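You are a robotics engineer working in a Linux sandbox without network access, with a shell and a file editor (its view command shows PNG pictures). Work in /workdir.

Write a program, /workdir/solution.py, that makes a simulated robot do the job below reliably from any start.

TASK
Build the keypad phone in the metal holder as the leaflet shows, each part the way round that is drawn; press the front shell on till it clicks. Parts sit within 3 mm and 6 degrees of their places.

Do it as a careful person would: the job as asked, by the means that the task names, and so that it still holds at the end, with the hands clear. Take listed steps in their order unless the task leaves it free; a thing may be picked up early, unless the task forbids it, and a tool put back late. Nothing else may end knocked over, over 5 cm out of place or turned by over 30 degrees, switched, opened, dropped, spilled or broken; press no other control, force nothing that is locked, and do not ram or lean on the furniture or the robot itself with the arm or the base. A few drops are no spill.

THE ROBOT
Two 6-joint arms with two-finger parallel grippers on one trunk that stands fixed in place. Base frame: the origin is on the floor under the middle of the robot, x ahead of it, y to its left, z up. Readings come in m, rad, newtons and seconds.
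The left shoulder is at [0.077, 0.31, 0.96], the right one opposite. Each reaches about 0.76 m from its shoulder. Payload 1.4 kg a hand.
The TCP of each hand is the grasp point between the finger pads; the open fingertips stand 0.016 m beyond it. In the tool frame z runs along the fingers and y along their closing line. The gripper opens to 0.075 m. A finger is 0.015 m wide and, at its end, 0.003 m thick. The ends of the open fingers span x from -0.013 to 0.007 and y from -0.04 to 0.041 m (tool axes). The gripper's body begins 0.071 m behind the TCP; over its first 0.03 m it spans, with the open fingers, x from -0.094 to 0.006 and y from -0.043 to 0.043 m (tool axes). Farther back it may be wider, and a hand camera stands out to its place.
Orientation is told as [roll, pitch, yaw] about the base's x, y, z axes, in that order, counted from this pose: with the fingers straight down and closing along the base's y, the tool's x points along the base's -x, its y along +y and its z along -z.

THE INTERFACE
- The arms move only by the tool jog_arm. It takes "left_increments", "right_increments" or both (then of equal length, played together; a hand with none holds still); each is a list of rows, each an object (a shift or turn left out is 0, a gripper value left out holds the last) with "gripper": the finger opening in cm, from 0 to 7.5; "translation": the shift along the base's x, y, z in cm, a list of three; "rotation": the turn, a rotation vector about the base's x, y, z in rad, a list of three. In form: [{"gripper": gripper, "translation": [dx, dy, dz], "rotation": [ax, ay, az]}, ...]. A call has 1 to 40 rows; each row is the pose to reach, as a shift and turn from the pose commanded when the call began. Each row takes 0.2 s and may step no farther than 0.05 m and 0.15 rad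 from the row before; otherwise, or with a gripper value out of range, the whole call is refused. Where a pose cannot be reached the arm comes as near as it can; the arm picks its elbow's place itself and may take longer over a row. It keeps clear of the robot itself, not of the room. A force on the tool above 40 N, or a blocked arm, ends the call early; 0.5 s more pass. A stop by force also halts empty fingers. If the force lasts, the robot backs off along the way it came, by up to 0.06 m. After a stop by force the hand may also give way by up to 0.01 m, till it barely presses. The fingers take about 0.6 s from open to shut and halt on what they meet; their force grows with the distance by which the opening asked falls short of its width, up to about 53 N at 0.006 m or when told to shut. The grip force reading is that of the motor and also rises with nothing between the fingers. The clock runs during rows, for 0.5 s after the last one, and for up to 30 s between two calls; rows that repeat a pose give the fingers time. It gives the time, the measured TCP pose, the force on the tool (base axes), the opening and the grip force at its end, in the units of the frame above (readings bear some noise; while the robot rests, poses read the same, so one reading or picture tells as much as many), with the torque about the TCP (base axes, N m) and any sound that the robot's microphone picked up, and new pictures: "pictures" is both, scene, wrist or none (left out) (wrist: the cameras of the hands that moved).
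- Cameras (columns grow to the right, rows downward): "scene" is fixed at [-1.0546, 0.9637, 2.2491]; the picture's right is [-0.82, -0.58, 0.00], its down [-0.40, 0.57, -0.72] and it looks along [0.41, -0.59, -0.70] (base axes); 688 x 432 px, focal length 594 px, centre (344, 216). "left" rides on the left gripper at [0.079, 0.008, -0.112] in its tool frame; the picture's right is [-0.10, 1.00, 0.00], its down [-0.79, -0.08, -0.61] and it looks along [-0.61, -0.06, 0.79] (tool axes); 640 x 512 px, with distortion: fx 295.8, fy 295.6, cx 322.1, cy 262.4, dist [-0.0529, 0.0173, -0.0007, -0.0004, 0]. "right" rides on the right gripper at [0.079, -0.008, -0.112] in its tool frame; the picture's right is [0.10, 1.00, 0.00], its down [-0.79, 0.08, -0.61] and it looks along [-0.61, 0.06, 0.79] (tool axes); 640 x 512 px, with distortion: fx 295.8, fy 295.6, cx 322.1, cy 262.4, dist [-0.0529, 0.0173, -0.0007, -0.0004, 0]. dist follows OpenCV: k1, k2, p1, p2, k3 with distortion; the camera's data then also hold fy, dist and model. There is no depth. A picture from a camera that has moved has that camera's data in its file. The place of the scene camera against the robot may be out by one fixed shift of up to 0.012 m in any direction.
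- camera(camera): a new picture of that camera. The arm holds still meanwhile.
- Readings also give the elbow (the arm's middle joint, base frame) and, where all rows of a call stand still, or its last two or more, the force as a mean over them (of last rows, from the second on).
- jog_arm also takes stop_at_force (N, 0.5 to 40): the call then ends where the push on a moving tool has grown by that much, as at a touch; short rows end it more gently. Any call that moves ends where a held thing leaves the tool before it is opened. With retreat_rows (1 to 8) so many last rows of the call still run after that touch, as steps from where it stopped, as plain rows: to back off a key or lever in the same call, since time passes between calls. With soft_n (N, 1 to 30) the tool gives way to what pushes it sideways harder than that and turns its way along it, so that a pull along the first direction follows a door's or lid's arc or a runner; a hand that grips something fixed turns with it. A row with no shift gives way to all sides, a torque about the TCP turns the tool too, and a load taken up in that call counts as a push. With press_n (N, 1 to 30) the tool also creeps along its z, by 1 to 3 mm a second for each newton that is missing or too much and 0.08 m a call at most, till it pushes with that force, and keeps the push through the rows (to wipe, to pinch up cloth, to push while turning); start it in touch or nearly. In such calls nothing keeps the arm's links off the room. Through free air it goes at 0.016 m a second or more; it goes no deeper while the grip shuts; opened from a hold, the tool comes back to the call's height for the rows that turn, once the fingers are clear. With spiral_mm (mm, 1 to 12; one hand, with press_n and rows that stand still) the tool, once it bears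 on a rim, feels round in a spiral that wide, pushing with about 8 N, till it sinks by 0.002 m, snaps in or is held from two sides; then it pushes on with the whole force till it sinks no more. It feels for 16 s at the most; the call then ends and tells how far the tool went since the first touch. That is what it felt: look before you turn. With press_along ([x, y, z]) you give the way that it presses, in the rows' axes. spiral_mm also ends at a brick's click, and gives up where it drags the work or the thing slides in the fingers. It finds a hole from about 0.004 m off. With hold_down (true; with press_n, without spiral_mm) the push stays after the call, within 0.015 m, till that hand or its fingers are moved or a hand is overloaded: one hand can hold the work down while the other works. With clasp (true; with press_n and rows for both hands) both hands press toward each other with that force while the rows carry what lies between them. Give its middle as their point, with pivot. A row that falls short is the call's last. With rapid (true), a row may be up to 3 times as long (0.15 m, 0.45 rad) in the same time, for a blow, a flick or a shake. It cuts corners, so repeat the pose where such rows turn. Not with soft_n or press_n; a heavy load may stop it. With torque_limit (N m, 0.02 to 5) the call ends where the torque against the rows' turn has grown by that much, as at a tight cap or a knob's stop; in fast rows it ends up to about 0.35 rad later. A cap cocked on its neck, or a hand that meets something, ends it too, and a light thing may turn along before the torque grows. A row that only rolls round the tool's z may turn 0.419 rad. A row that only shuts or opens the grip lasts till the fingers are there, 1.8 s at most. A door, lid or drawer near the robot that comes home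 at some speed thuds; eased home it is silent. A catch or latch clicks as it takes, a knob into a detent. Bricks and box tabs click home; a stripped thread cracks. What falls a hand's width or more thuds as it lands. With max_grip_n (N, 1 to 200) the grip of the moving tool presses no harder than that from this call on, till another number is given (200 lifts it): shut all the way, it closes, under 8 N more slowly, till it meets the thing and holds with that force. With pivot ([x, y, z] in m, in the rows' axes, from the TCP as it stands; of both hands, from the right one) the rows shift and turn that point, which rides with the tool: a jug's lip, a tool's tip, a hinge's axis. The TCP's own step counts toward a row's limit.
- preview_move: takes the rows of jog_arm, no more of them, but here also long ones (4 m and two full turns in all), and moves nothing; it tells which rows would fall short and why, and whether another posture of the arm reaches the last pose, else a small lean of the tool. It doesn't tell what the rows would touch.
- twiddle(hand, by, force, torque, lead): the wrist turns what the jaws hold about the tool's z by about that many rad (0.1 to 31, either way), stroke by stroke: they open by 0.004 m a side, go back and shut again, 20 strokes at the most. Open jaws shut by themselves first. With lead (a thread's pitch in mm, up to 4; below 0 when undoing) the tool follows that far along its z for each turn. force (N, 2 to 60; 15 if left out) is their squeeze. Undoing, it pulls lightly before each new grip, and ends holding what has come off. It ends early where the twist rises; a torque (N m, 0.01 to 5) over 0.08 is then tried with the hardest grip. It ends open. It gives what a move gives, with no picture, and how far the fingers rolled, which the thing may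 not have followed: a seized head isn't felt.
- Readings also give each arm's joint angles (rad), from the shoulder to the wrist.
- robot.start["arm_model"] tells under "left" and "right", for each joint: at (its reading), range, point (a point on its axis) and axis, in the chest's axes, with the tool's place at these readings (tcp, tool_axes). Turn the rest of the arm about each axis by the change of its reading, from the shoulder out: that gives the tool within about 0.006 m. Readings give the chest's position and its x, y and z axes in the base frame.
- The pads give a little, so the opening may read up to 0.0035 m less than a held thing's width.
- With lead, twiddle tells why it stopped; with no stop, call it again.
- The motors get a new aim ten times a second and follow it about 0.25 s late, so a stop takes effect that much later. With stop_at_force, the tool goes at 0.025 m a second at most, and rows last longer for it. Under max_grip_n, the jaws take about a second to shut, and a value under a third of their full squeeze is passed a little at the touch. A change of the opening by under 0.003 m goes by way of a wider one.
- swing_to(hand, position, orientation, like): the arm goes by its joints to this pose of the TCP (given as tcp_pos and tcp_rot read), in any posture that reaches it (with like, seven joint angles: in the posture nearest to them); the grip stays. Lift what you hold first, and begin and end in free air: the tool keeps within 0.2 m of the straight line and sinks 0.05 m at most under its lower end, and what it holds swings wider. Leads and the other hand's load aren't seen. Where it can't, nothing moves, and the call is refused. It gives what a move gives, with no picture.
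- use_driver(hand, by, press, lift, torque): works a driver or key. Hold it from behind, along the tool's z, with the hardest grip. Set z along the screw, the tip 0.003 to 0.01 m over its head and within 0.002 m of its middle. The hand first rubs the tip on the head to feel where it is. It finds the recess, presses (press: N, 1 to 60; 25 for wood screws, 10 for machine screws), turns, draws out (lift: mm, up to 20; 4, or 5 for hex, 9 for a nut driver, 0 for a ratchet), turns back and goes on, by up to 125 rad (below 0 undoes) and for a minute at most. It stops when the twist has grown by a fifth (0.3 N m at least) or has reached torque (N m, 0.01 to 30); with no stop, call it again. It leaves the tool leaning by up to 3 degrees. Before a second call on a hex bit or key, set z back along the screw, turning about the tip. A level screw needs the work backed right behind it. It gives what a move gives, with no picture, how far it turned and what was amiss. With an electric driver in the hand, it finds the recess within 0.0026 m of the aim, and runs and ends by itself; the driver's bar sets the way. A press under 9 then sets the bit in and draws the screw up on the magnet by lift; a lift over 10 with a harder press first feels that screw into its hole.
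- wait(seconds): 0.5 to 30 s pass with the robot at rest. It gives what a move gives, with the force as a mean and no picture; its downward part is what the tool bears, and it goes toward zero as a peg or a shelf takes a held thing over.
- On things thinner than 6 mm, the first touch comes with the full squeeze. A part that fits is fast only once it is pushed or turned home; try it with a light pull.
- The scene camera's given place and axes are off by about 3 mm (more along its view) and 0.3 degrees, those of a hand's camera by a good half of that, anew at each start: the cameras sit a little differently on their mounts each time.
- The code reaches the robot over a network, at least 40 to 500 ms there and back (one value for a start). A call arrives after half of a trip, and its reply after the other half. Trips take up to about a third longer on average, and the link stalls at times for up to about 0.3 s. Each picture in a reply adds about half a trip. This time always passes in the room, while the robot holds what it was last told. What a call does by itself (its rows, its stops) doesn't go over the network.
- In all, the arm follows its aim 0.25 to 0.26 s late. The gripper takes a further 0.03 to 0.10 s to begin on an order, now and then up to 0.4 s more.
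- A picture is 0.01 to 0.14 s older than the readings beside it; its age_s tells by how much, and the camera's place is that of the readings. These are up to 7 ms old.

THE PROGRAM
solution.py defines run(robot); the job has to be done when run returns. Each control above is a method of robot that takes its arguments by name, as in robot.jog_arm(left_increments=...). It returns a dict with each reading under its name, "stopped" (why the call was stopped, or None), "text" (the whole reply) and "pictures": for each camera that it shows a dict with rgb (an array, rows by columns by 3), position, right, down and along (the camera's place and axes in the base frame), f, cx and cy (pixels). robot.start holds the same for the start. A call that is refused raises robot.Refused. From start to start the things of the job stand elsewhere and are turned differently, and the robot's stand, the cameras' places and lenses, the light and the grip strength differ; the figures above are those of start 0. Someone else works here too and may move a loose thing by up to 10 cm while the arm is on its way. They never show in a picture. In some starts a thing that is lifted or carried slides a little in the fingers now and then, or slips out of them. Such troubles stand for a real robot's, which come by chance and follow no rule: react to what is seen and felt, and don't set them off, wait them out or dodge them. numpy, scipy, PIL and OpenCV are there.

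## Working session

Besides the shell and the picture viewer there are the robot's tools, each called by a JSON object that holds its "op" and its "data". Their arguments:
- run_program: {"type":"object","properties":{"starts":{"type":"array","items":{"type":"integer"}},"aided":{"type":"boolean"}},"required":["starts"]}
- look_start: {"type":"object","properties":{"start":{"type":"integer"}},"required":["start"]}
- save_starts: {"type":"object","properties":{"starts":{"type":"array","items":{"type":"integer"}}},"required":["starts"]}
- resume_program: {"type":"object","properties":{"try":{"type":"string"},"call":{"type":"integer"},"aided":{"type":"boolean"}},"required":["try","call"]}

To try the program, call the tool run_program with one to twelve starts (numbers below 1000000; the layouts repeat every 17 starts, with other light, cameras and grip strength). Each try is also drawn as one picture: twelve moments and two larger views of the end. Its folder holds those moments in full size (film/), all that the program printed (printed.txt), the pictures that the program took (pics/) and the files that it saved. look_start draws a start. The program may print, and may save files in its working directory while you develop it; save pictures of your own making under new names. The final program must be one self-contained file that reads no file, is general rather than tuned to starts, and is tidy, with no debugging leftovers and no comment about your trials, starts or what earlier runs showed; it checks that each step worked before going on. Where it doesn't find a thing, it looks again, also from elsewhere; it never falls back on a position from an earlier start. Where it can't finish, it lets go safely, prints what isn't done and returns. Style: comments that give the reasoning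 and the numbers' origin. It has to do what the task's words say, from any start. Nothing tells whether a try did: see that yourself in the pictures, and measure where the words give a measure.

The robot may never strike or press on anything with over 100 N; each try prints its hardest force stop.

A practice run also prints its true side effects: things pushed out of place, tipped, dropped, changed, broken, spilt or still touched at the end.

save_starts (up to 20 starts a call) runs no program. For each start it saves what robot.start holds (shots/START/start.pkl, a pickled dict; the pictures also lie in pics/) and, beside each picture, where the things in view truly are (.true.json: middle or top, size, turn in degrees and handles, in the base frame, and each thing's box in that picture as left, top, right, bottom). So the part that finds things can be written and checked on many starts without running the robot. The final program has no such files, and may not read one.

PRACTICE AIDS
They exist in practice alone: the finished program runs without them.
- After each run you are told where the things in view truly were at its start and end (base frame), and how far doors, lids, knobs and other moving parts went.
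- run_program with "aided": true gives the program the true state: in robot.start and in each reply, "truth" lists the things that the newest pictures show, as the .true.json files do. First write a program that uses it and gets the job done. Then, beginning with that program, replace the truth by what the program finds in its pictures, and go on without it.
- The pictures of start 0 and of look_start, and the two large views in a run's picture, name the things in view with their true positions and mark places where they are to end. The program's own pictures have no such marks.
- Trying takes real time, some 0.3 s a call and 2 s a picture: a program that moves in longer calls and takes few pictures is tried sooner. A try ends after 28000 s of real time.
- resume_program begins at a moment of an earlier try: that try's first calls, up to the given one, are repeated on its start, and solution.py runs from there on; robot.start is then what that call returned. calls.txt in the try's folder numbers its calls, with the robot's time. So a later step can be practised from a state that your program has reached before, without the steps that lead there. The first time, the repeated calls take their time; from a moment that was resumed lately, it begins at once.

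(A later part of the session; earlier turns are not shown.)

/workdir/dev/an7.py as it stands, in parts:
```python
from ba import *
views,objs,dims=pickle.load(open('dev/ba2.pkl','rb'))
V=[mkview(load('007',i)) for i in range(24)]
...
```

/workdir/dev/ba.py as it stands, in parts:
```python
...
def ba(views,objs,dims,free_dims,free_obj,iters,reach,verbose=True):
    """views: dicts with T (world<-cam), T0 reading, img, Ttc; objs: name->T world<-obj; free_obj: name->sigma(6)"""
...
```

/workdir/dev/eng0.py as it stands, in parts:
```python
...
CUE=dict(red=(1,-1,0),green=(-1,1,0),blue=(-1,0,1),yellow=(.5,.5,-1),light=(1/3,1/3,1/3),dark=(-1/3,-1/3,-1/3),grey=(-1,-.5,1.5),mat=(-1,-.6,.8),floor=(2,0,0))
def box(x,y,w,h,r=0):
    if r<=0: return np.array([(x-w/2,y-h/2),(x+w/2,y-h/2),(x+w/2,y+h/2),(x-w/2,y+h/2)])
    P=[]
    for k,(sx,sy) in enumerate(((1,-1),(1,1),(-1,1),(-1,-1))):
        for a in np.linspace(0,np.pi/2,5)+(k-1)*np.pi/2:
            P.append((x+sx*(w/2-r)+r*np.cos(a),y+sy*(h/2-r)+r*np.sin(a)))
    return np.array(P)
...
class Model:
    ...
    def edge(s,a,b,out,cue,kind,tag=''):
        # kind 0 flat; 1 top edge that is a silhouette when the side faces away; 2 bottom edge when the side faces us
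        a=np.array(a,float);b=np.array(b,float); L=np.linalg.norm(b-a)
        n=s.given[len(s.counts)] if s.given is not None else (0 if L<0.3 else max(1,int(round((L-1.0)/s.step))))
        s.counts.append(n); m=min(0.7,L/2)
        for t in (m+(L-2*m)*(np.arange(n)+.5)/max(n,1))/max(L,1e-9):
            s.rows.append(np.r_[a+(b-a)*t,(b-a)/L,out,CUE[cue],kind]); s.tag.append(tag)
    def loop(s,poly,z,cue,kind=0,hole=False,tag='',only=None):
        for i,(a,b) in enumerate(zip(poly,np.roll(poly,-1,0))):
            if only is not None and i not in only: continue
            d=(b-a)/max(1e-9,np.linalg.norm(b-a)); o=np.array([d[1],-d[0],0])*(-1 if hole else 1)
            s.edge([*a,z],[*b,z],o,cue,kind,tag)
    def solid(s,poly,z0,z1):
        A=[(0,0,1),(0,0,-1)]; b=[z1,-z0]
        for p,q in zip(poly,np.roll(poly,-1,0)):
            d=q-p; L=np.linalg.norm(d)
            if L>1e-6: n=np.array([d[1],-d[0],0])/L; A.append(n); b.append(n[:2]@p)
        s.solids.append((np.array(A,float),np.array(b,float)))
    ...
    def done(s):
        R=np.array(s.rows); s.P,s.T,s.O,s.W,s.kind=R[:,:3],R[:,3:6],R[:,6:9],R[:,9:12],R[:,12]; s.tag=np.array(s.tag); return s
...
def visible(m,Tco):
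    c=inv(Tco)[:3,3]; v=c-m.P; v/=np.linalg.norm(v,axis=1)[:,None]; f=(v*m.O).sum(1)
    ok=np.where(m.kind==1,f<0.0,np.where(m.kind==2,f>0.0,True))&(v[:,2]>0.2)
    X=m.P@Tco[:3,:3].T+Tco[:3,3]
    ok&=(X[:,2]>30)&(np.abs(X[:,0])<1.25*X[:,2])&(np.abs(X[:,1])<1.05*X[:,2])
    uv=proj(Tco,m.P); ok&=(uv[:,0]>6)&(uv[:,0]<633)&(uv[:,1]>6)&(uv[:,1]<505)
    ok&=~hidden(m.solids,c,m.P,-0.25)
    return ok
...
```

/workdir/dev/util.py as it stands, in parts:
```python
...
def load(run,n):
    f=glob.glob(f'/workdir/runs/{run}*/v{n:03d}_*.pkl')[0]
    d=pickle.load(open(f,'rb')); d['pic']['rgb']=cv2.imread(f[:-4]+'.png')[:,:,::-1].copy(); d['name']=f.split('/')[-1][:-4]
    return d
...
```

View /tmp/a.png

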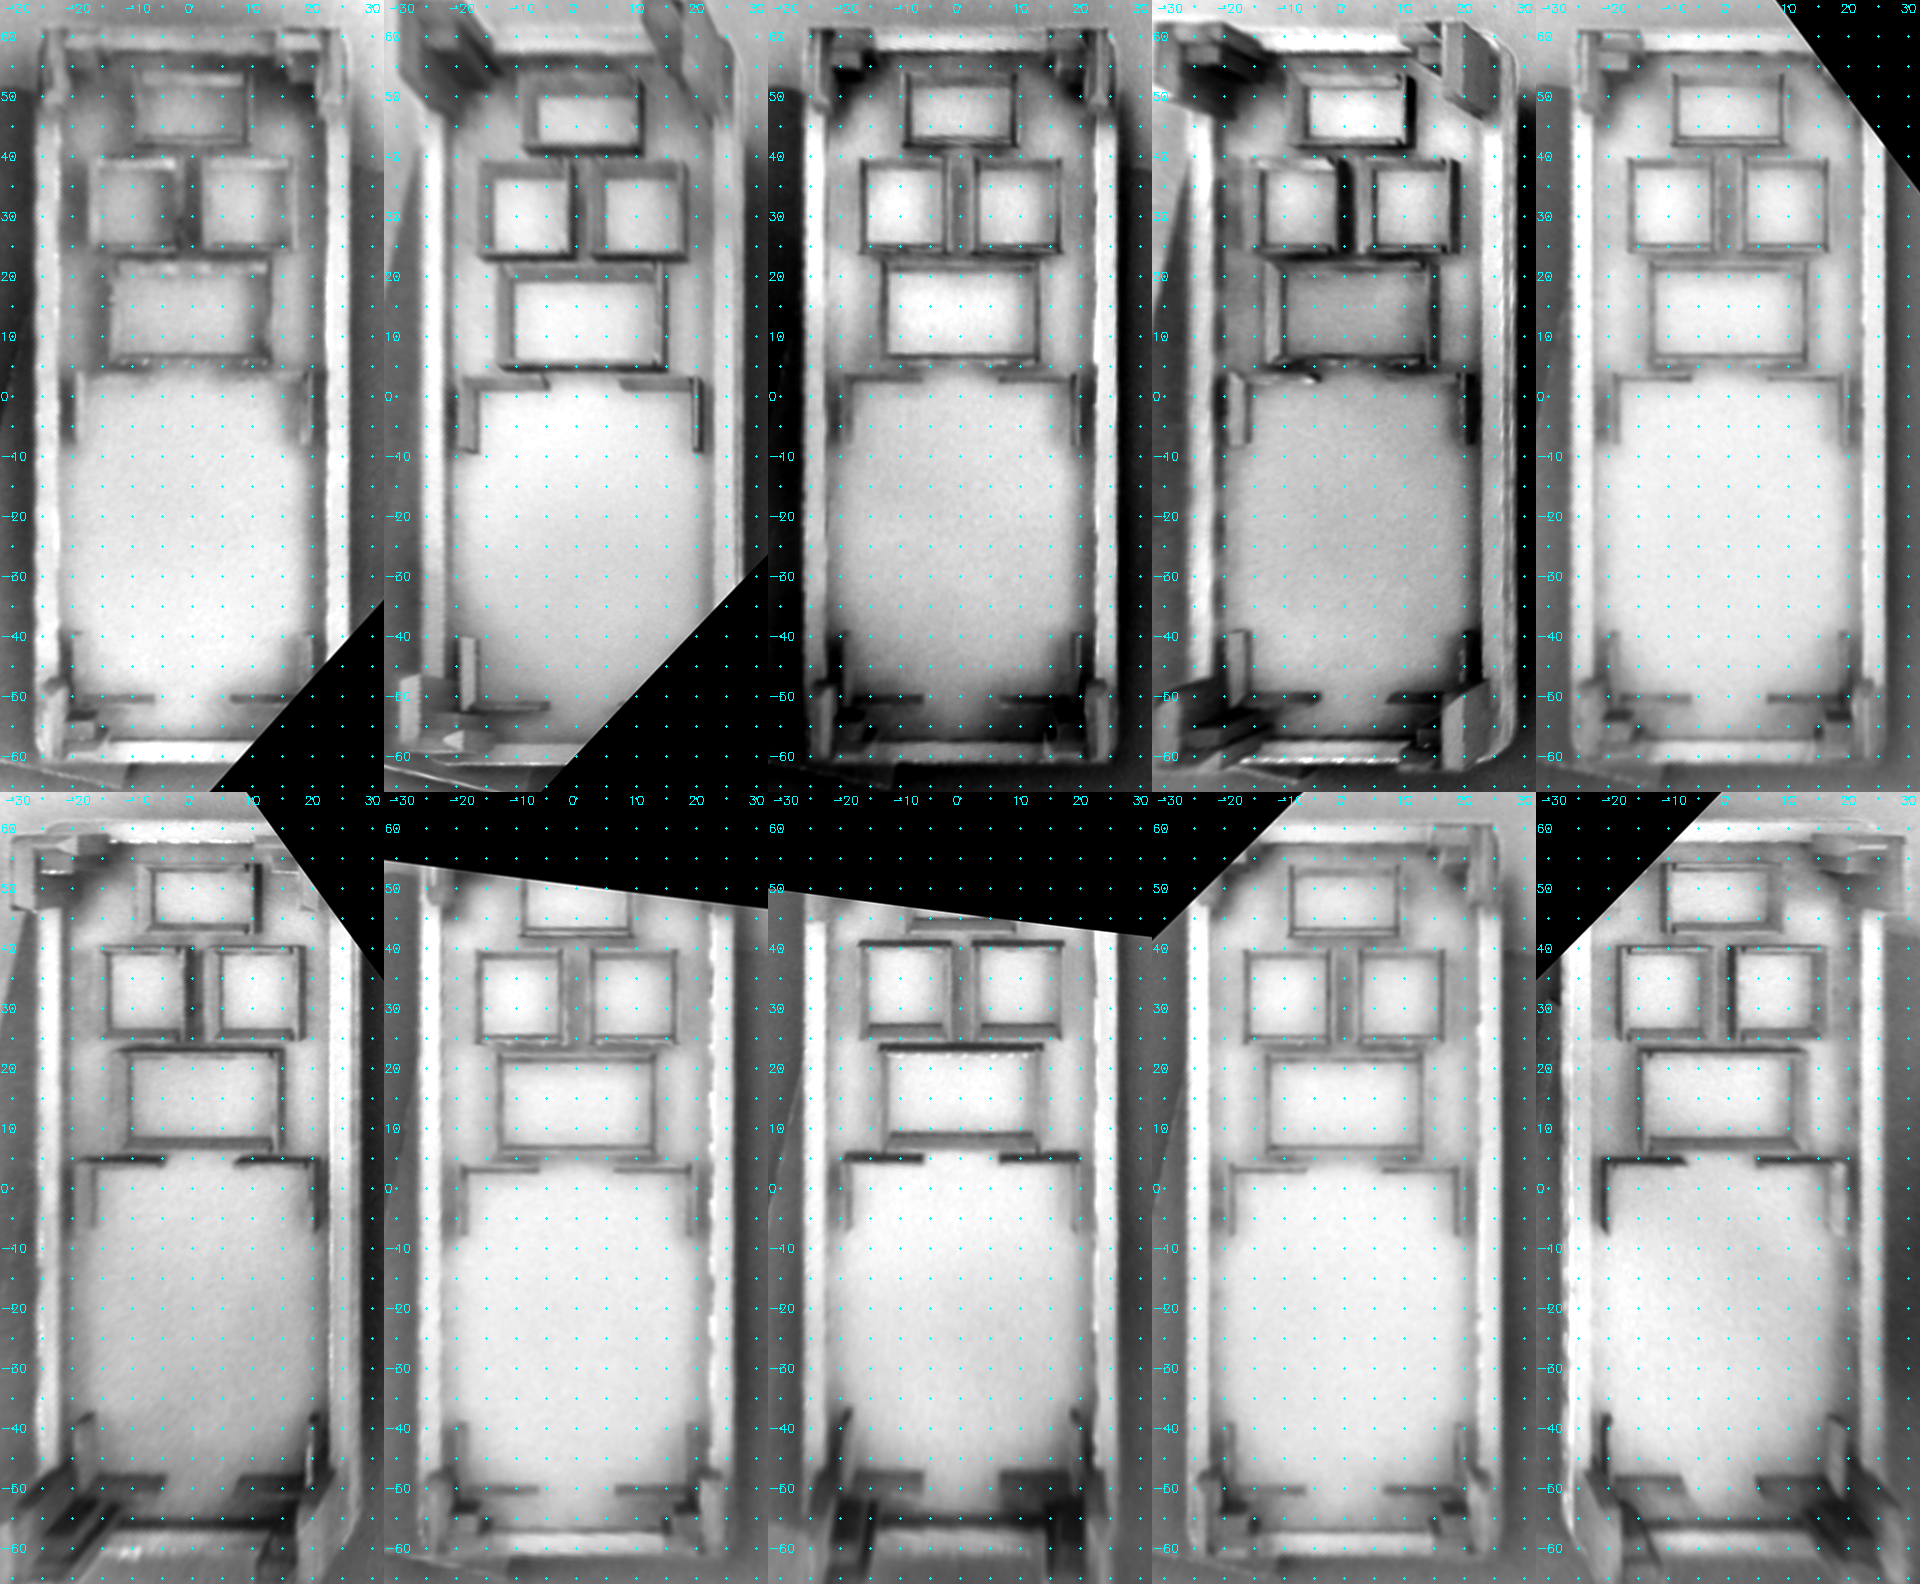

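```bash
cd /workdir; cat > dev/fitrear.py <<'E'
import eng0
from eng0 import *
import ba as B
CUE['rib']=(-2,0,0); CUE['rim']=(2,0,0)
old=eng0.build
def build(name,d,counts=None):
    if name!='rear': return old(name,d,counts)
    m=Model(counts); g=type('D',(),d)
    for z,kind in((g.rim,1),(0,2)):
        for sg in(-1,1):
            k=0 if kind==2 else 1
            m.edge((sg*g.w/2,-56+10*k,z),(sg*g.w/2,56-10*k,z),(sg,0,0),'red',kind,'TB'[kind-1])
            m.edge((-21+8*k,sg*g.h/2,z),(21-8*k,sg*g.h/2,z),(0,sg,0),'red',kind,'TB'[kind-1])
    for sg in(-1,1):
        m.edge((sg*g.ix,-46,g.rim),(sg*g.ix,46,g.rim),(-sg,0,0),'rim',0,'inner')
        m.edge((-13,sg*g.iy,g.rim),(13,sg*g.iy,g.rim),(0,-sg,0),'rim',0,'inner')
    for x,y,w,h in((0,g.y1,g.w1,g.h1),(-g.x2,g.y2,g.w2,g.w2),(g.x2,g.y2,g.w2,g.w2),(0,g.y3,g.w3,g.h3)):
        m.loop(box(x,y,w,h),g.fz,'rib',2,hole=True,tag='foot'); m.loop(box(x,y,w+2*g.c,h+2*g.c),g.tz,'rib',1,hole=True,tag='top')
    for sx in(-1,1):
        for sy in(-1,1):
            for z,c,kind,tag in((g.fz,0,2,'bfoot'),(g.tz,g.c,1,'btop')):
                m.edge((sx*(g.w0/2+c),g.y0+sy*17,z),(sx*(g.w0/2+c),g.y0+sy*25,z),(-sx,0,0),'rib',kind,tag)
                m.edge((sx*8,g.y0+sy*(g.h0/2+c),z),(sx*16,g.y0+sy*(g.h0/2+c),z),(0,-sy,0),'rib',kind,tag)
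            m.solid(box(sx*20,sy*54,9,11),4,12)
    return m.done()
B.build=build
views,objs,dims=pickle.load(open('dev/ba2.pkl','rb'))
new=dict(ix=22.7,iy=58,y0=-24,w0=36.8,h0=52.8,y1=14,w1=24.6,h1=13.6,x2=9.5,y2=32,w2=12.6,y3=48,w3=16.6,h3=8.6,fz=1.5,c=0.1,tz=3)
dims['rear'].update(new)
V=[v for v in views if 'rear' in v['name']]
for v in V:
    if 'img' not in v: v['img']=v['d']['pic']['rgb'].astype(np.float32)
fo={k:[.01,.01,.01,1e-4,1e-4,1e-4] for k in objs}
for reach in (3,2,1.5): st=B.ba(V,objs,dims,[('rear',k) for k in new],fo,2,reach,False)
print({k:round(float(v),2) for k,v in dims['rear'].items()})
for k,r in st.items():
    if k[0]=='rear': print(k,len(r),np.median(r).round(2),np.median(np.abs(r)).round(2))
E
python dev/fitrear.py; python - <<'E'
import pickle
st=pickle.load(open('/workdir/shots/3/start.pkl','rb'))
print({k:(v if k!='rgb' else 0) for k,v in st['pictures']['left'].items()}); print(st['arm_model']['left']); print([k for k in st])
import pickle
log=pickle.load(open('/workdir/runs/007_start15/log.pkl','rb')); print(log[30][2])
E
```

```text
{'w': 52.34, 'h': 122.26, 'rim': 3.5, 'ix': 22.59, 'iy': 57.75, 'y0': -24.04, 'w0': 36.74, 'h0': 52.7, 'y1': 14.08, 'w1': 24.62, 'h1': 13.67, 'x2': 9.51, 'y2': 32.12, 'w2': 12.62, 'y3': 48.18, 'w3': 16.66, 'h3': 8.62, 'fz': 1.21, 'c': -0.12, 'tz': 1.41}
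('rear', np.str_('inner')) 1974 0.0 0.14
('rear', np.str_('bfoot')) 318 0.01 0.12
('rear', np.str_('T')) 1518 0.04 0.11
('rear', np.str_('top')) 765 -0.05 0.26
('rear', np.str_('foot')) 986 0.0 0.08
('rear', np.str_('B')) 479 -0.07 0.18
('rear', np.str_('btop')) 166 -0.15 0.36
{'position': array([0.2674, 0.1976, 1.0691]), 'right': array([ 0.0956,  0.9954, -0.0044]), 'down': array([ 0.7896, -0.0731,  0.6094]), 'along': array([ 0.6062, -0.0617, -0.7929]), 'f': 295.8, 'cx': 322.1, 'cy': 262.4, 'fy': 295.6, 'dist': array([-0.0529,  0.0173, -0.0007, -0.0004,  0.    ]), 'model': 'radial', 'age_s': 0.038, 'rgb': 0}
{'at': [0.32149, 0.29636, 0.0, 1.57882, 1.26851, 1.56521, 0.32201], 'range': [[-2.58309, 3.01942], [-1.53589, 2.05949], [0.0, 0.0], [0.03491, 3.05433], [-1.53589, 1.53589], [0.03491, 3.10669], [-2.05949, 2.05949]], 'point': [[0.06, 0.3, -0.0409], [0.079, 0.2937, 0.0], [0.079, 0.2937, 0.0], [0.1521, 0.2693, 0.2525], [0.3909, 0.1898, 0.2363], [0.4283, 0.1774, 0.1622], [0.3907, 0.1897, 0.127]], 'axis': [[0.0, 0.0, -1.0], [0.3159, 0.9488, 0.0], [0.0, 0.0, 0.0], [0.3159, 0.9488, 0.0], [0.3159, 0.9488, 0.0], [0.9488, -0.3159, -0.0021], [0.0038, 0.0047, 1.0]], 'slides': [False, False, False, False, False, False, False], 'tcp': [0.3462, 0.1891, -0.0038], 'tool_axes': [[-1.0, -0.0006, 0.0038], [-0.0006, 1.0, -0.0047], [-0.0038, -0.0047, -1.0]]}
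['stopped', 'text', 'time', 'left_tcp_pos', 'left_tcp_rot', 'left_ft_force', 'left_wrist_torque', 'left_grip_width', 'left_finger_force', 'left_joint angles', 'left_elbow', 'right_tcp_pos', 'right_tcp_rot', 'right_ft_force', 'right_wrist_torque', 'right_grip_width', 'right_finger_force', 'right_joint angles', 'right_elbow', 'chest position', 'chest axes', 'pictures', 'arm_model']
{'stopped': None, 'text': "time: 54.4\nleft_tcp_pos: [0.2994, 0.3504, 0.9491]\nleft_tcp_rot: [-0.003, 0.009, 0.004]\nleft_ft_force: [0.4, 0.3, -0.9]\nleft_wrist_torque: [0.03, -0.01, 0.0]\nleft_grip_width: 0.075\nleft_finger_force: 0.0\nleft_joint angles: [-0.176, 0.077, 0.0, 1.871, 1.203, 1.569, -0.173]\nleft_elbow: [0.0999, 0.3072, 1.2231]\nright_tcp_pos: [0.4386, 0.0356, 0.7991]\nright_tcp_rot: [-0.012, -0.29, 0.003]\nright_ft_force: [-0.8, -0.4, -1.4]\nright_wrist_torque: [0.08, 0.01, 0.02]\nright_grip_width: 0.0197\nright_finger_force: 0.1\nright_joint angles: [0.735, 1.002, 0.0, 1.044, 0.885, 1.773, 0.712]\nright_elbow: [0.2399, -0.1372, 1.102]\nright joints allow a turn about the tool's z of: [1.222, -2.793]\nchest position: [-0.0001, 0.0001, 0.9601]\nchest axes: [[1.0, 0.0, 0.0], [0.0, 1.0, 0.0], [0.0, 0.0, 1.0]]", 'time': 54.4, 'left_tcp_pos': [0.2994, 0.3504, 0.9491], 'left_tcp_rot': [-0.003, 0.009, 0.004], 'left_ft_force': [0.4, 0.3, -0.9], 'left_wrist_torque': [0.03, -0.01, 0.0], 'left_grip_width': 0.075, 'left_finger_force': 0.0, 'left_joint angles': [-0.176, 0.077, 0.0, 1.871, 1.203, 1.569, -0.173], 'left_elbow': [0.0999, 0.3072, 1.2231], 'right_tcp_pos': [0.4386, 0.0356, 0.7991], 'right_tcp_rot': [-0.012, -0.29, 0.003], 'right_ft_force': [-0.8, -0.4, -1.4], 'right_wrist_torque': [0.08, 0.01, 0.02], 'right_grip_width': 0.0197, 'right_finger_force': 0.1, 'right_joint angles': [0.735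, 1.002, 0.0, 1.044, 0.885, 1.773, 0.712], 'right_elbow': [0.2399, -0.1372, 1.102], "right joints allow a turn about the tool's z of": [1.222, -2.793], 'chest position': [-0.0001, 0.0001, 0.9601], 'chest axes': [[1.0, 0.0, 0.0], [0.0, 1.0, 0.0], [0.0, 0.0, 1.0]]}
```

```bash
mkdir -p /workdir/src; cd /workdir; cat > src/a_geometry.py <<'E'
"""Assemble the keypad phone in its holder.

The arms are read to a few millimetres and degrees, but the pockets leave 0.3 mm
of play and about 1 mm of chamfer. So every part is steered by sight: edge models
of all things are fitted to the hand cameras' pictures, one Kalman filter holds
the things' poses together with the arms' errors, and each approach is repeated
until the picture shows that it is right. Lengths are in mm, angles in rad.
"""
import itertools
import math

import cv2
import numpy as np
from scipy.spatial import ConvexHull
from scipy.spatial.transform import Rotation

inv = np.linalg.inv
norm = np.linalg.norm
DEGREE = math.pi / 180


class Failure(Exception):
    """A step could not be done."""


# --------------------------------------------------------------------------
# Poses are 4 x 4 matrices. A small change of one is a twist (shift, turn) in
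# its own axes.
# --------------------------------------------------------------------------

def motion(change):
    pose = np.eye(4)
    pose[:3, :3] = cv2.Rodrigues(np.array(change[3:], float))[0]
    pose[:3, 3] = change[:3]
    return pose


def twist(pose):
    return np.r_[pose[:3, 3], Rotation.from_matrix(pose[:3, :3]).as_rotvec()]


def flat(x=0.0, y=0.0, z=0.0, yaw=0.0):
    return motion([x, y, z, 0, 0, yaw])


def yaw_of(pose):
    return math.atan2(pose[1, 0], pose[0, 0])


def tilt_of(pose):
    return math.acos(min(1.0, pose[2, 2]))


def levelled(pose):
    return flat(*pose[:3, 3], yaw_of(pose))


def raised(pose, height):
    return flat(z=height) @ pose


def mapped(pose, points):
    return points @ pose[:3, :3].T + pose[:3, 3]


def adjoint(pose):
    """Takes twists from the axes of the pose into the axes it is given in."""
    turn = pose[:3, :3]
    return np.block([[turn, np.cross(pose[:3, 3], turn.T).T], [np.zeros((3, 3)), turn]])


def spread(across, up, tilt, yaw):
    """Covariance of a pose from standard deviations in mm and degrees."""
    return np.diag(np.r_[across, across, up, np.array([tilt, tilt, yaw]) * DEGREE] ** 2)


def rectangle(x, y, width, length, radius=0.0):
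    """Outline with rounded corners, anticlockwise from the lower right."""
    points = []
    for k, (sx, sy) in enumerate(((1, -1), (1, 1), (-1, 1), (-1, -1))):
        for angle in (np.linspace(0, 90, 5 if radius else 1) + 90 * (k - 1)) * DEGREE:
            points.append((x + sx * (width / 2 - radius) + radius * math.cos(angle),
                           y + sy * (length / 2 - radius) + radius * math.sin(angle)))
    return np.array(points)


def circle(x, y, radius, sides):
    """Polygon whose sides touch the circle."""
    angles = np.arange(sides) * 2 * math.pi / sides
    return [x, y] + radius / math.cos(math.pi / sides) * np.c_[np.cos(angles), np.sin(angles)]


def convex(points):
    """A convex solid, as rows (normal, offset) that are negative inside."""
    return np.unique(ConvexHull(points).equations.round(6), axis=0)


def prism(outline, bottom, top):
    return convex([(*point, z) for point in outline for z in (bottom, top)])


def hidden(solids, eye, points, margin):
    """Which points lie behind one of the solids, grown by the margin."""
    result = np.zeros(len(points), bool)
    for solid in solids:
        closing = (points - eye) @ solid[:, :3].T
        closing[closing == 0] = 1e-9
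        crossing = (margin - solid[:, 3] - solid[:, :3] @ eye) / closing
        enters = np.where(closing < 0, crossing, 0).max(1)
        leaves = np.where(closing > 0, crossing, 1).min(1)
        result |= enters < np.minimum(leaves, 1)
    return result


E
cat > src/b_shapes.py <<'E'
# --------------------------------------------------------------------------
# The things. Sizes were measured in close pictures from many sides. Each has
# its origin in the middle of its underside, with y toward the phone's top.
# --------------------------------------------------------------------------

TABLE = 740.0            # heights in the base frame: the bench,
MAT = TABLE + 4          # the grey mats on it,
PLATE = TABLE + 10       # the holder's plate
STAND = MAT + 8          # and the narrow stands that the parts lie on

# An edge is known by the mix of log(R, G, B) that is greater on its inner side.
# Logarithms make this independent of brightness and colour cast.
CUES = {
    'red': (1, -1, 0), 'green': (-1, 1, 0), 'blue': (-1, 0, 1), 'yellow': (.5, .5, -1),
    'light': (.33, .33, .33), 'dark': (-.33, -.33, -.33), 'metal': (-1, -.5, 1.5),
    'mat': (-1, -.6, .8), 'lit red': (2, 0, 0), 'shaded red': (-2, 0, 0),
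}
# Where a side wall faces the camera its foot is the edge that shows; where it
# faces away, its top. Printed marks show from everywhere.
MARK, TOP, FOOT = range(3)


class Shape:
    """Points along a thing's edges, and the solids that it fills."""

    def __init__(self, width, length, height, turns=1, pitch=2.0):
        self.size = np.array([width, length, height])
        self.turns = turns       # how many ways round it looks the same
        self.pitch = pitch
        self.rows, self.groups, self.solids, self.screens = [], [], [], []

    def line(self, start, end, outward, cue, kind, group):
        start, way = np.array(start, float), np.subtract(end, start)
        length = norm(way)
        if group not in self.groups:
            self.groups.append(group)
        count = max(1, round((length - 1) / self.pitch))
        inset = min(0.7, length / 2)         # corners are blurred
        for along in inset + (length - 2 * inset) * (np.arange(count) + 0.5) / count:
            self.rows.append(np.r_[start + way * along / length, way / length, outward,
                                   CUES[cue], kind, self.groups.index(group)])

    def ring(self, outline, z, cue, kind, group, hole=False, skip=None):
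        for k, (a, b) in enumerate(zip(outline, np.roll(outline, -1, 0))):
            if k != skip:
                outward = np.array([b[1] - a[1], a[0] - b[0], 0]) / norm(b - a)
                self.line((*a, z), (*b, z), -outward if hole else outward, cue, kind, group)

    def block(self, outline, bottom, top, cue, foot=True):
        self.ring(outline, top, cue, TOP, 'outline')
        if foot:
            self.ring(outline, bottom, cue, FOOT, 'outline')
        self.solids.append(prism(outline, bottom, top))

    def finish(self):
        rows = np.array(self.rows)
        self.points, self.tangents, self.outward, self.cues = np.split(rows[:, :12], 4, axis=1)
        self.kind, self.group = rows[:, 12:].T.astype(int)
        self.corners = np.c_[rectangle(0, 0, *self.size[:2]), np.zeros(4)]
        return self

    def facing(self, eye):
        """Which edge points the thing itself lets an eye see."""
        rays = eye - self.points
        front = (rays * self.outward).sum(1) > 0
        shown = (self.kind == MARK) | (front == (self.kind == FOOT))
        steep = rays[:, 2] > 0.2 * norm(rays, axis=1)
        return shown & steep & ~hidden(self.screens, eye, self.points, -0.25)


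QUADRANTS = list(itertools.product((-1, 1), repeat=2))


def holder_shape():
    shape = Shape(86, 158, 4)        # its origin lies in the top of the plate
    shape.block(rectangle(0, 0, 85.9, 158.1, 5), -10, 0, 'metal', foot=False)
    shape.ring(rectangle(0, -73.15, 52, 6), 0, 'yellow', MARK, 'strip')
    for sx, sy in QUADRANTS:
        shape.ring(circle(sx * 37.05, sy * 73.1, 3.5, 12), 0.3, 'dark', MARK, 'screws')
        shape.solids.append(prism(rectangle(sx * 28, sy * 56, 3, 14), 0, 4))
        shape.solids.append(prism(rectangle(sx * 18, sy * 63, 19, 3), 0, 4))
    return shape.finish()


def mat_shape(length):
    shape = Shape(170, length, 4, turns=2, pitch=6.0)
    shape.block(rectangle(0, 0, 170, length, 6), 0, 3.75, 'mat', foot=False)
    return shape.finish()


def rear_shape():
    shape = Shape(52, 122, 3.5)      # height of the rim; the corner posts stand higher
    for s in (-1, 1):
        for z, kind, side, end in ((3.5, TOP, 46, 13), (0, FOOT, 56, 21)):
            shape.line((s * 26.15, -side, z), (s * 26.15, side, z), (s, 0, 0), 'red', kind, 'outline')
            shape.line((-end, s * 61.1, z), (end, s * 61.1, z), (0, s, 0), 'red', kind, 'outline')
        shape.line((s * 22.6, -46, 3.5), (s * 22.6, 46, 3.5), (-s, 0, 0), 'lit red', MARK, 'rim')
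        shape.line((-13, s * 57.75, 3.5), (13, s * 57.75, 3.5), (0, -s, 0), 'lit red', MARK, 'rim')
    for pocket in ((0, 14.1, 24.6, 13.6), (-9.5, 32.1, 12.6, 12.6), (9.5, 32.1, 12.6, 12.6),
                   (0, 48.15, 16.6, 8.6)):
        shape.ring(rectangle(*pocket), 1.2, 'shaded red', FOOT, 'pockets', hole=True)
    shape.screens = [prism(rectangle(sx * 20, sy * 54, 10, 13), 3.5, 12) for sx, sy in QUADRANTS]
    shape.solids = shape.screens + [prism(rectangle(0, 0, 52, 122), 0, 3.7)]
    return shape.finish()


def front_shape():
    shape = Shape(52, 122, 12.8)
    shape.block(rectangle(0, 0, 51.9, 121.9, 4), 0, 12.8, 'red')
    shape.ring(rectangle(0, 22.15, 31.9, 34.8), 12.8, 'red', TOP, 'screen window', hole=True)
    shape.ring(rectangle(0, -29.1, 34.3, 44.2), 12.8, 'red', TOP, 'key window', hole=True)
    shape.ring(rectangle(0, 49.45, 12.1, 1.9), 12.8, 'red', MARK, 'slot', hole=True)
    return shape.finish()


def board_shape():
    shape = Shape(40.7, 110.6, 1.25)
    for z, kind in ((1.25, TOP), (0, FOOT)):     # the stretches that are free of guides
        for s in (-1, 1):
            for a, b in ((-42, -17), (8, 31)):
                shape.line((s * 20.35, a, z), (s * 20.35, b, z), (s, 0, 0), 'green', kind, 'outline')
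            shape.line((s * 11, 55.3, z), (s * 19, 55.3, z), (0, 1, 0), 'green', kind, 'outline')
        shape.line((-7, -55.3, z), (7, -55.3, z), (0, -1, 0), 'green', kind, 'outline')
    shape.ring(rectangle(0, 21.1, 26.2, 30.25), 1.25, 'green', MARK, 'shield', hole=True)
    for column, row in itertools.product((-1, 0, 1), range(6)):
        shape.ring(circle(10.9 * column, -9.36 - 7.51 * row, 2.2, 6), 1.25, 'red', MARK, 'dots')
    shape.solids = [prism(rectangle(0, 0, 40.7, 110.6), 0, 1.25),
                    prism(rectangle(0, 49.5, 16, 9), 1.25, 2.8)]
    return shape.finish()


def battery_shape():
    shape = Shape(36, 52, 6.7)
    shape.ring(rectangle(0, -2.7, 36.15, 47), 6.7, 'blue', TOP, 'outline', skip=1)
    shape.ring(rectangle(0, 0, 36.15, 52.4), 0, 'blue', FOOT, 'outline')
    shape.line((-18, 20.8, 6.7), (18, 20.8, 6.7), (0, 1, 0), 'blue', MARK, 'strip')
    shape.ring(rectangle(0, 23.5, 36.15, 5.4), 6.7, 'light', MARK, 'strip', skip=3)
    for x in (4.03, 9.06, 14.09):
        shape.ring(rectangle(x, 23.6, 3.2, 3.5), 6.7, 'yellow', MARK, 'strip')
    shape.solids = [prism(rectangle(0, 0, 36, 52), 0, 6.7)]
    return shape.finish()


def display_shape():
    shape = Shape(34.7, 43, 4.5)
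    shape.block(rectangle(0, 0, 34.7, 43), 0, 4.5, 'light', foot=False)
    shape.ring(rectangle(0, 2.45, 32, 35.5), 4.5, 'dark', MARK, 'screen')
    shape.ring(rectangle(0, -19.13, 22.1, 4.75), 4.5, 'yellow', MARK, 'flex')
    return shape.finish()


def keypad_shape():
    shape = Shape(36, 46, 4.2)       # height of the base; the keys stand on it
    shape.block(rectangle(0, 0, 36.05, 46.15, 2), 0, 4.2, 'light', foot=False)
    for column, row in itertools.product((-1, 0, 1), range(4)):
        shape.ring(rectangle(10.93 * column, 7.52 * row - 18, 9.95, 6.4), 7.2, 'light', TOP, 'keys')
    shape.ring(rectangle(-10.93, 14.65, 9.95, 11.3), 7.2, 'green', TOP, 'green key')
    shape.ring(rectangle(10.93, 14.65, 9.95, 11.3), 7.2, 'red', TOP, 'red key')
    shape.screens = [prism(rectangle(0, -0.45, 31.8, 41.5), 4.2, 7.2)]
    shape.solids += shape.screens
    return shape.finish()


def small_shape(size, radius, turns, cue, marks, mark_cue, hole=False, foot=True):
    shape = Shape(*size, turns=turns, pitch=1.3)
    shape.block(rectangle(0, 0, *size[:2], radius), 0, size[2], cue, foot)
    for outline in marks:
        shape.ring(outline, size[2], mark_cue, MARK, 'mark', hole)
    return shape.finish()


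def speaker_shape():
    return small_shape((23.5, 12.5, 6.6), 2.5, 2, 'dark', [rectangle(0, 0, 18.7, 8.35, 4)], 'light')


def torch_shape():
    lamps = [rectangle(x, 0, 4.9, 4.9) for x in (-4, 4)]
    return small_shape((15.75, 7.95, 6.5), 0, 2, 'light', lamps, 'yellow')


def lens_shape():
    return small_shape((11.6, 11.6, 6.7), 0, 4, 'yellow', [rectangle(0, 0, 7.05, 7.05)], 'yellow', True)


def motor_shape():
    return small_shape((11.4, 11.4, 6.6), 5.6, 4, 'light', [circle(0, 0, 3.5, 12)], 'blue', foot=False)


def earpiece_shape():
    return small_shape((13.5, 6.6, 4.55), 0, 2, 'yellow', [rectangle(0, 0, 9, 3.05)], 'yellow', True)


# A finger is a blade. Its edge on the camera's side runs along the tool's z to
# this corner; its flat end is 13 mm wide and 2.7 mm thick, and from there it
# widens by 0.7 and thickens by 0.16 mm for each mm (fitted to its silhouette).
FINGERTIP = np.array([7.0, 0.0, 16.0])
FINGER_POINTS = np.array([(x, y, 16 - back) for back in (0, 2, 4, 7, 11, 16, 24, 34)
                          for x in np.linspace(7, -6 - 0.7 * back, 8)
                          for y in (0, 2.7 + 0.16 * back)])


def fingers_shape(opening):
    shape = Shape(13, opening, 0, pitch=1.5)
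    tip, back = (7, 0, 16), (7, 2.68, 16)
    bend, root, heel = (7.6, 7.12, -11.66), (8.13, 12.05, -25), (-6, 0, 16)
    for s in (-1, 1):
        for a, b, outward in ((tip, back, (0, 0, 1)), (back, bend, (0, s, 0)),
                              (bend, root, (0, s, 0)), (tip, heel, (0, -s, 0))):
            ends = [(x, s * (opening / 2 + y), z) for x, y, z in (a, b)]
            shape.line(*ends, outward, 'dark', MARK, 'outline')
    return shape.finish()


def gripper_solids(opening):
    """What the fingers and their body hide from the hand's camera."""
    blade = [(7, 0, 16), (-6, 0, 16), (7, 3, 16), (-6, 3, 16)]
    blade += [(x, y, -71) for x in (9, -72) for y in (0, 27)]
    solids = [convex([(x, s * (opening / 2 + y), z) for x, y, z in blade]) for s in (-1, 1)]
    return solids + [convex(list(itertools.product((8, -100), (-62, 62), (-62, -110))))]


E
cat > src/c_vision.py <<'E'
# --------------------------------------------------------------------------
# Pictures: finding shapes and fitting them.
# --------------------------------------------------------------------------

WORK_AREA = (170, 720, -340, 380)    # x and y between which things are sought


def sample(image, pixels):
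    grid = pixels.reshape(len(pixels), -1, 2).astype(np.float32)
    values = cv2.remap(image, grid[..., 0], grid[..., 1], cv2.INTER_LINEAR,
                       borderMode=cv2.BORDER_REPLICATE)
    return values.reshape(*pixels.shape[:-1], -1)


class Fit:
    """A shape's pose in the camera's axes, and what the edges say about it."""

    def __init__(self, pose, shape, shown, found, weights, pull, cost):
        self.pose = pose
        self.shown, self.found = shown, found    # indices of edge points
        self.weights, self.pull = weights, pull  # normal equations of a twist from the pose
        self.cost = cost                         # squared sigmas from the expected pose
        self.share = len(found) / len(shown)
        totals = np.bincount(shape.group[shown], minlength=len(shape.groups))
        hits = np.bincount(shape.group[found], minlength=len(shape.groups))
        self.shares = {name: hit / total for name, hit, total in zip(shape.groups, hits, totals)
                       if total >= 4}
        self.merit = len(found) - 0.5 * len(shown) - 0.25 * cost


class Picture:
    def __init__(self, data):
        self.rgb = data['rgb'].astype(np.float32)
        self.log = np.log(self.rgb + 20)         # the 20 keeps noise in the dark small
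        self.focal = np.array([data['f'], data.get('fy', data['f'])])
        self.centre = np.array([data['cx'], data['cy']])
        self.distortion = data.get('dist', np.zeros(5))
        self.limit = np.array(self.rgb.shape[1::-1])
        self.slopes = {}

    def project(self, points):
        k1, k2, p1, p2, k3 = self.distortion
        depth = np.maximum(points[..., 2], 1.0)
        x, y = np.clip(points[..., 0] / depth, -2, 2), np.clip(points[..., 1] / depth, -2, 2)
        r = x * x + y * y
        k = 1 + r * (k1 + r * (k2 + r * k3))
        return self.centre + self.focal * np.stack(
            [x * k + 2 * p1 * x * y + p2 * (r + 2 * x * x),
             y * k + 2 * p2 * x * y + p1 * (r + 2 * y * y)], -1)

    def covers(self, points):
        pixels = self.project(points)
        return ((pixels > 6) & (pixels < self.limit - 7)).all(-1) & (points[..., 2] > 30)

    def edges(self, shape, pose, which):
        """Pixels of edge points, their outward normals, and pixels moved per twist."""
        points = shape.points[which]
        pixels = self.project(mapped(pose, points))
        rate = np.stack([self.project(mapped(pose, points + 0.01 * axis)) - pixels
                         for axis in np.eye(3)], -1) / 0.01
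        normals = (rate @ shape.tangents[which][..., None])[:, ::-1, 0] * [1, -1]
        normals /= norm(normals, axis=1, keepdims=True)
        outward = (rate @ shape.outward[which][..., None])[..., 0]
        normals *= np.where((normals * outward).sum(1, keepdims=True) < 0, -1, 1)
        return pixels, normals, np.concatenate([rate, np.cross(points[:, None], rate)], -1)

    def match(self, shape, pose, which, reach):
        """Seeks each edge along its normal, up to reach pixels away."""
        pixels, normals, _ = self.edges(shape, pose, which)
        offsets = np.arange(-reach - 2.5, reach + 2.6, 0.5)
        line = pixels[:, None] + offsets[:, None] * normals[:, None]
        beside = normals[:, None, ::-1] * [1, -1]
        profile = sum(sample(self.rgb, line + k * beside) for k in (-1, 0, 1)) / 3
        level = (np.log(profile + 20) * shape.cues[which][:, None]).sum(2)
        drop, offsets = level[:, 3:-7] - level[:, 7:-3], offsets[5:-5]
        nearness = np.exp(-0.5 * (offsets / (0.9 * reach)) ** 2)
        best = (np.minimum(drop, 0.5 + 0.2 * drop) * nearness).argmax(1)
        rows = np.arange(len(best))
        strength = drop[rows, best]
        # The cue picks the edge; its exact place is the steepest change of the
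        # plain colours, since logarithms would pull it to the darker side.
        window = profile[rows[:, None], best[:, None] + np.arange(11)]
        contrast = window[:, 1:3].mean(1) - window[:, 8:10].mean(1)
        level = (window * contrast[:, None]).sum(2)
        slope = level[:, :-2] - level[:, 2:]
        peak = slope[:, 2:7].argmax(1) + 2
        a, b, c = (slope[rows, peak + k] for k in (-1, 0, 1))
        fraction = np.clip(0.5 * (a - c) / np.minimum(a - 2 * b + c, -1e-6), -1, 1)
        targets = pixels + normals * (offsets[best] + 0.5 * (peak - 4 + fraction))[:, None]
        good = (strength > 0.07) & (b >= a) & (b >= c)      # grain gives about 0.02
        return which[good], targets[good], np.minimum(1, strength[good] / 0.25)

    def slope(self, blur):
        if blur not in self.slopes:
            smooth = cv2.GaussianBlur(self.log, (0, 0), blur)
            self.slopes[blur] = [cv2.Sobel(smooth, cv2.CV_32F, *order) * blur / 8
                                 for order in ((1, 0), (0, 1))]
        return self.slopes[blur]

    def scan(self, shape, pose, which, doubt):
        """Tries a grid of poses within three sigmas; gives the best few and the grid's step."""
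        which = which[::max(1, len(which) // 70)]
        pixels, normals, rate = self.edges(shape, pose, which)
        root = np.linalg.cholesky(doubt)
        effect = (normals[:, None] @ rate)[:, 0] @ root / math.sqrt(len(which))
        _, sizes, axes = np.linalg.svd(effect, full_matrices=False)
        step = 1.0
        while np.prod(2 * np.floor(3 * sizes / step) + 1) > 6000:
            step *= 1.15
        steps = [np.arange(-n, n + 1) for n in np.floor(3 * sizes / step)]
        grid = np.stack(np.meshgrid(*steps), -1).reshape(-1, len(sizes))
        sigmas = grid * step / np.maximum(sizes, 1e-9)
        near = norm(sigmas, axis=1) < 4
        grid, sigmas = grid[near], sigmas[near]
        twists = sigmas @ axes @ root.T
        moved = pixels[:, None] + (rate @ twists.T).transpose(0, 2, 1)
        slopes = self.slope(1 if step < 2.2 else 2 if step < 4.5 else 4)
        drop = sum(-(sample(slopes[k], moved) @ shape.cues[which][..., None])[..., 0] * normals[:, [k]]
                   for k in (0, 1))
        score = np.tanh(drop / 0.05).mean(0) - 0.004 * (sigmas ** 2).sum(1)
        poses = []
        while len(poses) < 3 and score.max() > -1:
            best = score.argmax()
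            poses.append(pose @ motion(twists[best]))
            score[norm(grid - grid[best], axis=1) < 2.5] = -2
        return poses, step

    def refine(self, shape, pose, expected, doubt, visible, reach):
        """Robust least squares on the edges, held by the expected pose."""
        stiffness = inv(doubt)
        for reach in [r for r in (9, 6, 4, 3) if r <= reach] + [2, 1.5]:
            shown = visible(pose)
            if len(shown) < 8:
                return None
            which, targets, strength = self.match(shape, pose, shown, reach)
            if len(which) < 6:
                return None
            for last in (False, False, True):
                pixels, normals, rate = self.edges(shape, pose, which)
                errors = ((targets - pixels) * normals).sum(1)
                # Blur and shading make a group of edges look too wide or too
                # narrow as a whole, by some 0.25 px: one more unknown each.
                rows = np.c_[(normals[:, None] @ rate)[:, 0],
                             shape.group[which][:, None] == np.arange(len(shape.groups))]
                trust = strength / (1 + (errors / max(0.45, reach / 3.5)) ** 2) ** 1.5 / 0.4 ** 2
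                matrix, vector = rows.T @ (rows * trust[:, None]), rows.T @ (trust * errors)
                coupling = matrix[:6, 6:] @ inv(matrix[6:, 6:] + np.eye(len(shape.groups)) / 0.25 ** 2)
                weights = matrix[:6, :6] - coupling @ matrix[6:, :6]
                pull = vector[:6] - coupling @ vector[6:]
                away = twist(inv(expected) @ pose)
                if not last:
                    pose = pose @ motion(np.linalg.solve(weights + stiffness, pull - stiffness @ away))
        found = which[np.abs(errors) < 0.75]
        return Fit(pose, shape, shown, found, weights, pull, away @ stiffness @ away)

    def fit(self, shape, expected, doubt, visible, scope=None):
        """The best fit near the expected pose, or None. Scope narrows the first scan."""
        shown = visible(expected)
        if len(shown) < 8:
            return None
        starts, step = self.scan(shape, expected, shown, doubt if scope is None else scope)
        best = None
        for start in starts:
            fit = self.refine(shape, start, expected, doubt, visible, 1.5 * step + 1.5)
            if fit and (best is None or fit.merit > best.merit):
                best = fit
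            if best and best.share > 0.8:
                break
        return best

    def proposals(self, shape, camera, height, blocked, count):
        """Level poses at which the shape's top matches the picture, seen from above."""
        radius = norm(shape.size[:2]) / 2
        cell = float(np.clip(radius / 22, 1.0, 6.0))
        span = 1.3 * (camera[2, 3] - height) + 80         # farther out the view is too slanting
        xs, ys = (np.arange(max(WORK_AREA[2 * k], camera[k, 3] - span),
                            min(WORK_AREA[2 * k + 1], camera[k, 3] + span), cell) for k in (0, 1))
        if min(len(xs), len(ys)) < 8:
            return []
        plane = np.stack([*np.meshgrid(xs, ys), np.full((len(ys), len(xs)), height + shape.size[2])], -1)
        points = mapped(inv(camera), plane)
        pixels = self.project(points)
        free = self.covers(points) & (sample(blocked, pixels)[..., 0] < 0.5)
        plan = sample(cv2.GaussianBlur(self.log, (0, 0), 0.5 * cell), pixels)
        top = shape.kind != FOOT
        cues, label = np.unique(shape.cues[top], axis=0, return_inverse=True)
        fields = []
        for cue in cues:
            level = cv2.GaussianBlur((plan @ cue).astype(np.float32), (0, 0), 0.7)
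            slope = [cv2.Sobel(level, cv2.CV_32F, *order) / 8 for order in ((1, 0), (0, 1))]
            scale = free / np.sqrt(slope[0] ** 2 + slope[1] ** 2 + 0.04 ** 2)
            fields.append([(part * scale).astype(np.float32) for part in slope])
        half = int(radius / cell) + 2
        # Steps of yaw that move the corners by two cells.
        yaws = np.linspace(0, 2 * math.pi / shape.turns,
                           math.ceil(math.pi * radius / cell / shape.turns), endpoint=False)
        best, best_yaw = np.full(free.shape, -1.0), np.zeros(free.shape)
        for yaw in yaws:
            turn = flat(yaw=yaw)[:2, :2]
            spots = np.round(shape.points[top, :2] @ turn.T / cell + half).astype(int)
            normals = shape.outward[top, :2] @ turn.T
            score = 0
            for k, axis in itertools.product(range(len(cues)), (0, 1)):
                kernel = np.zeros((2 * half + 1,) * 2, np.float32)
                own = label.ravel() == k
                np.add.at(kernel, (spots[own, 1], spots[own, 0]), -normals[own, axis] / top.sum())
                score = score + cv2.filter2D(fields[k][axis], -1, kernel, borderType=cv2.BORDER_CONSTANT)
            best_yaw[score > best] = yaw
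            best = np.maximum(best, score)
        poses = []
        while len(poses) < count and best.max() > 0.12:
            row, column = np.unravel_index(best.argmax(), best.shape)
            poses.append(flat(xs[column], ys[row], height, best_yaw[row, column]))
            cv2.circle(best, (int(column), int(row)), 4, -1, -1)
        return poses


E
```

```text
(no output)
```

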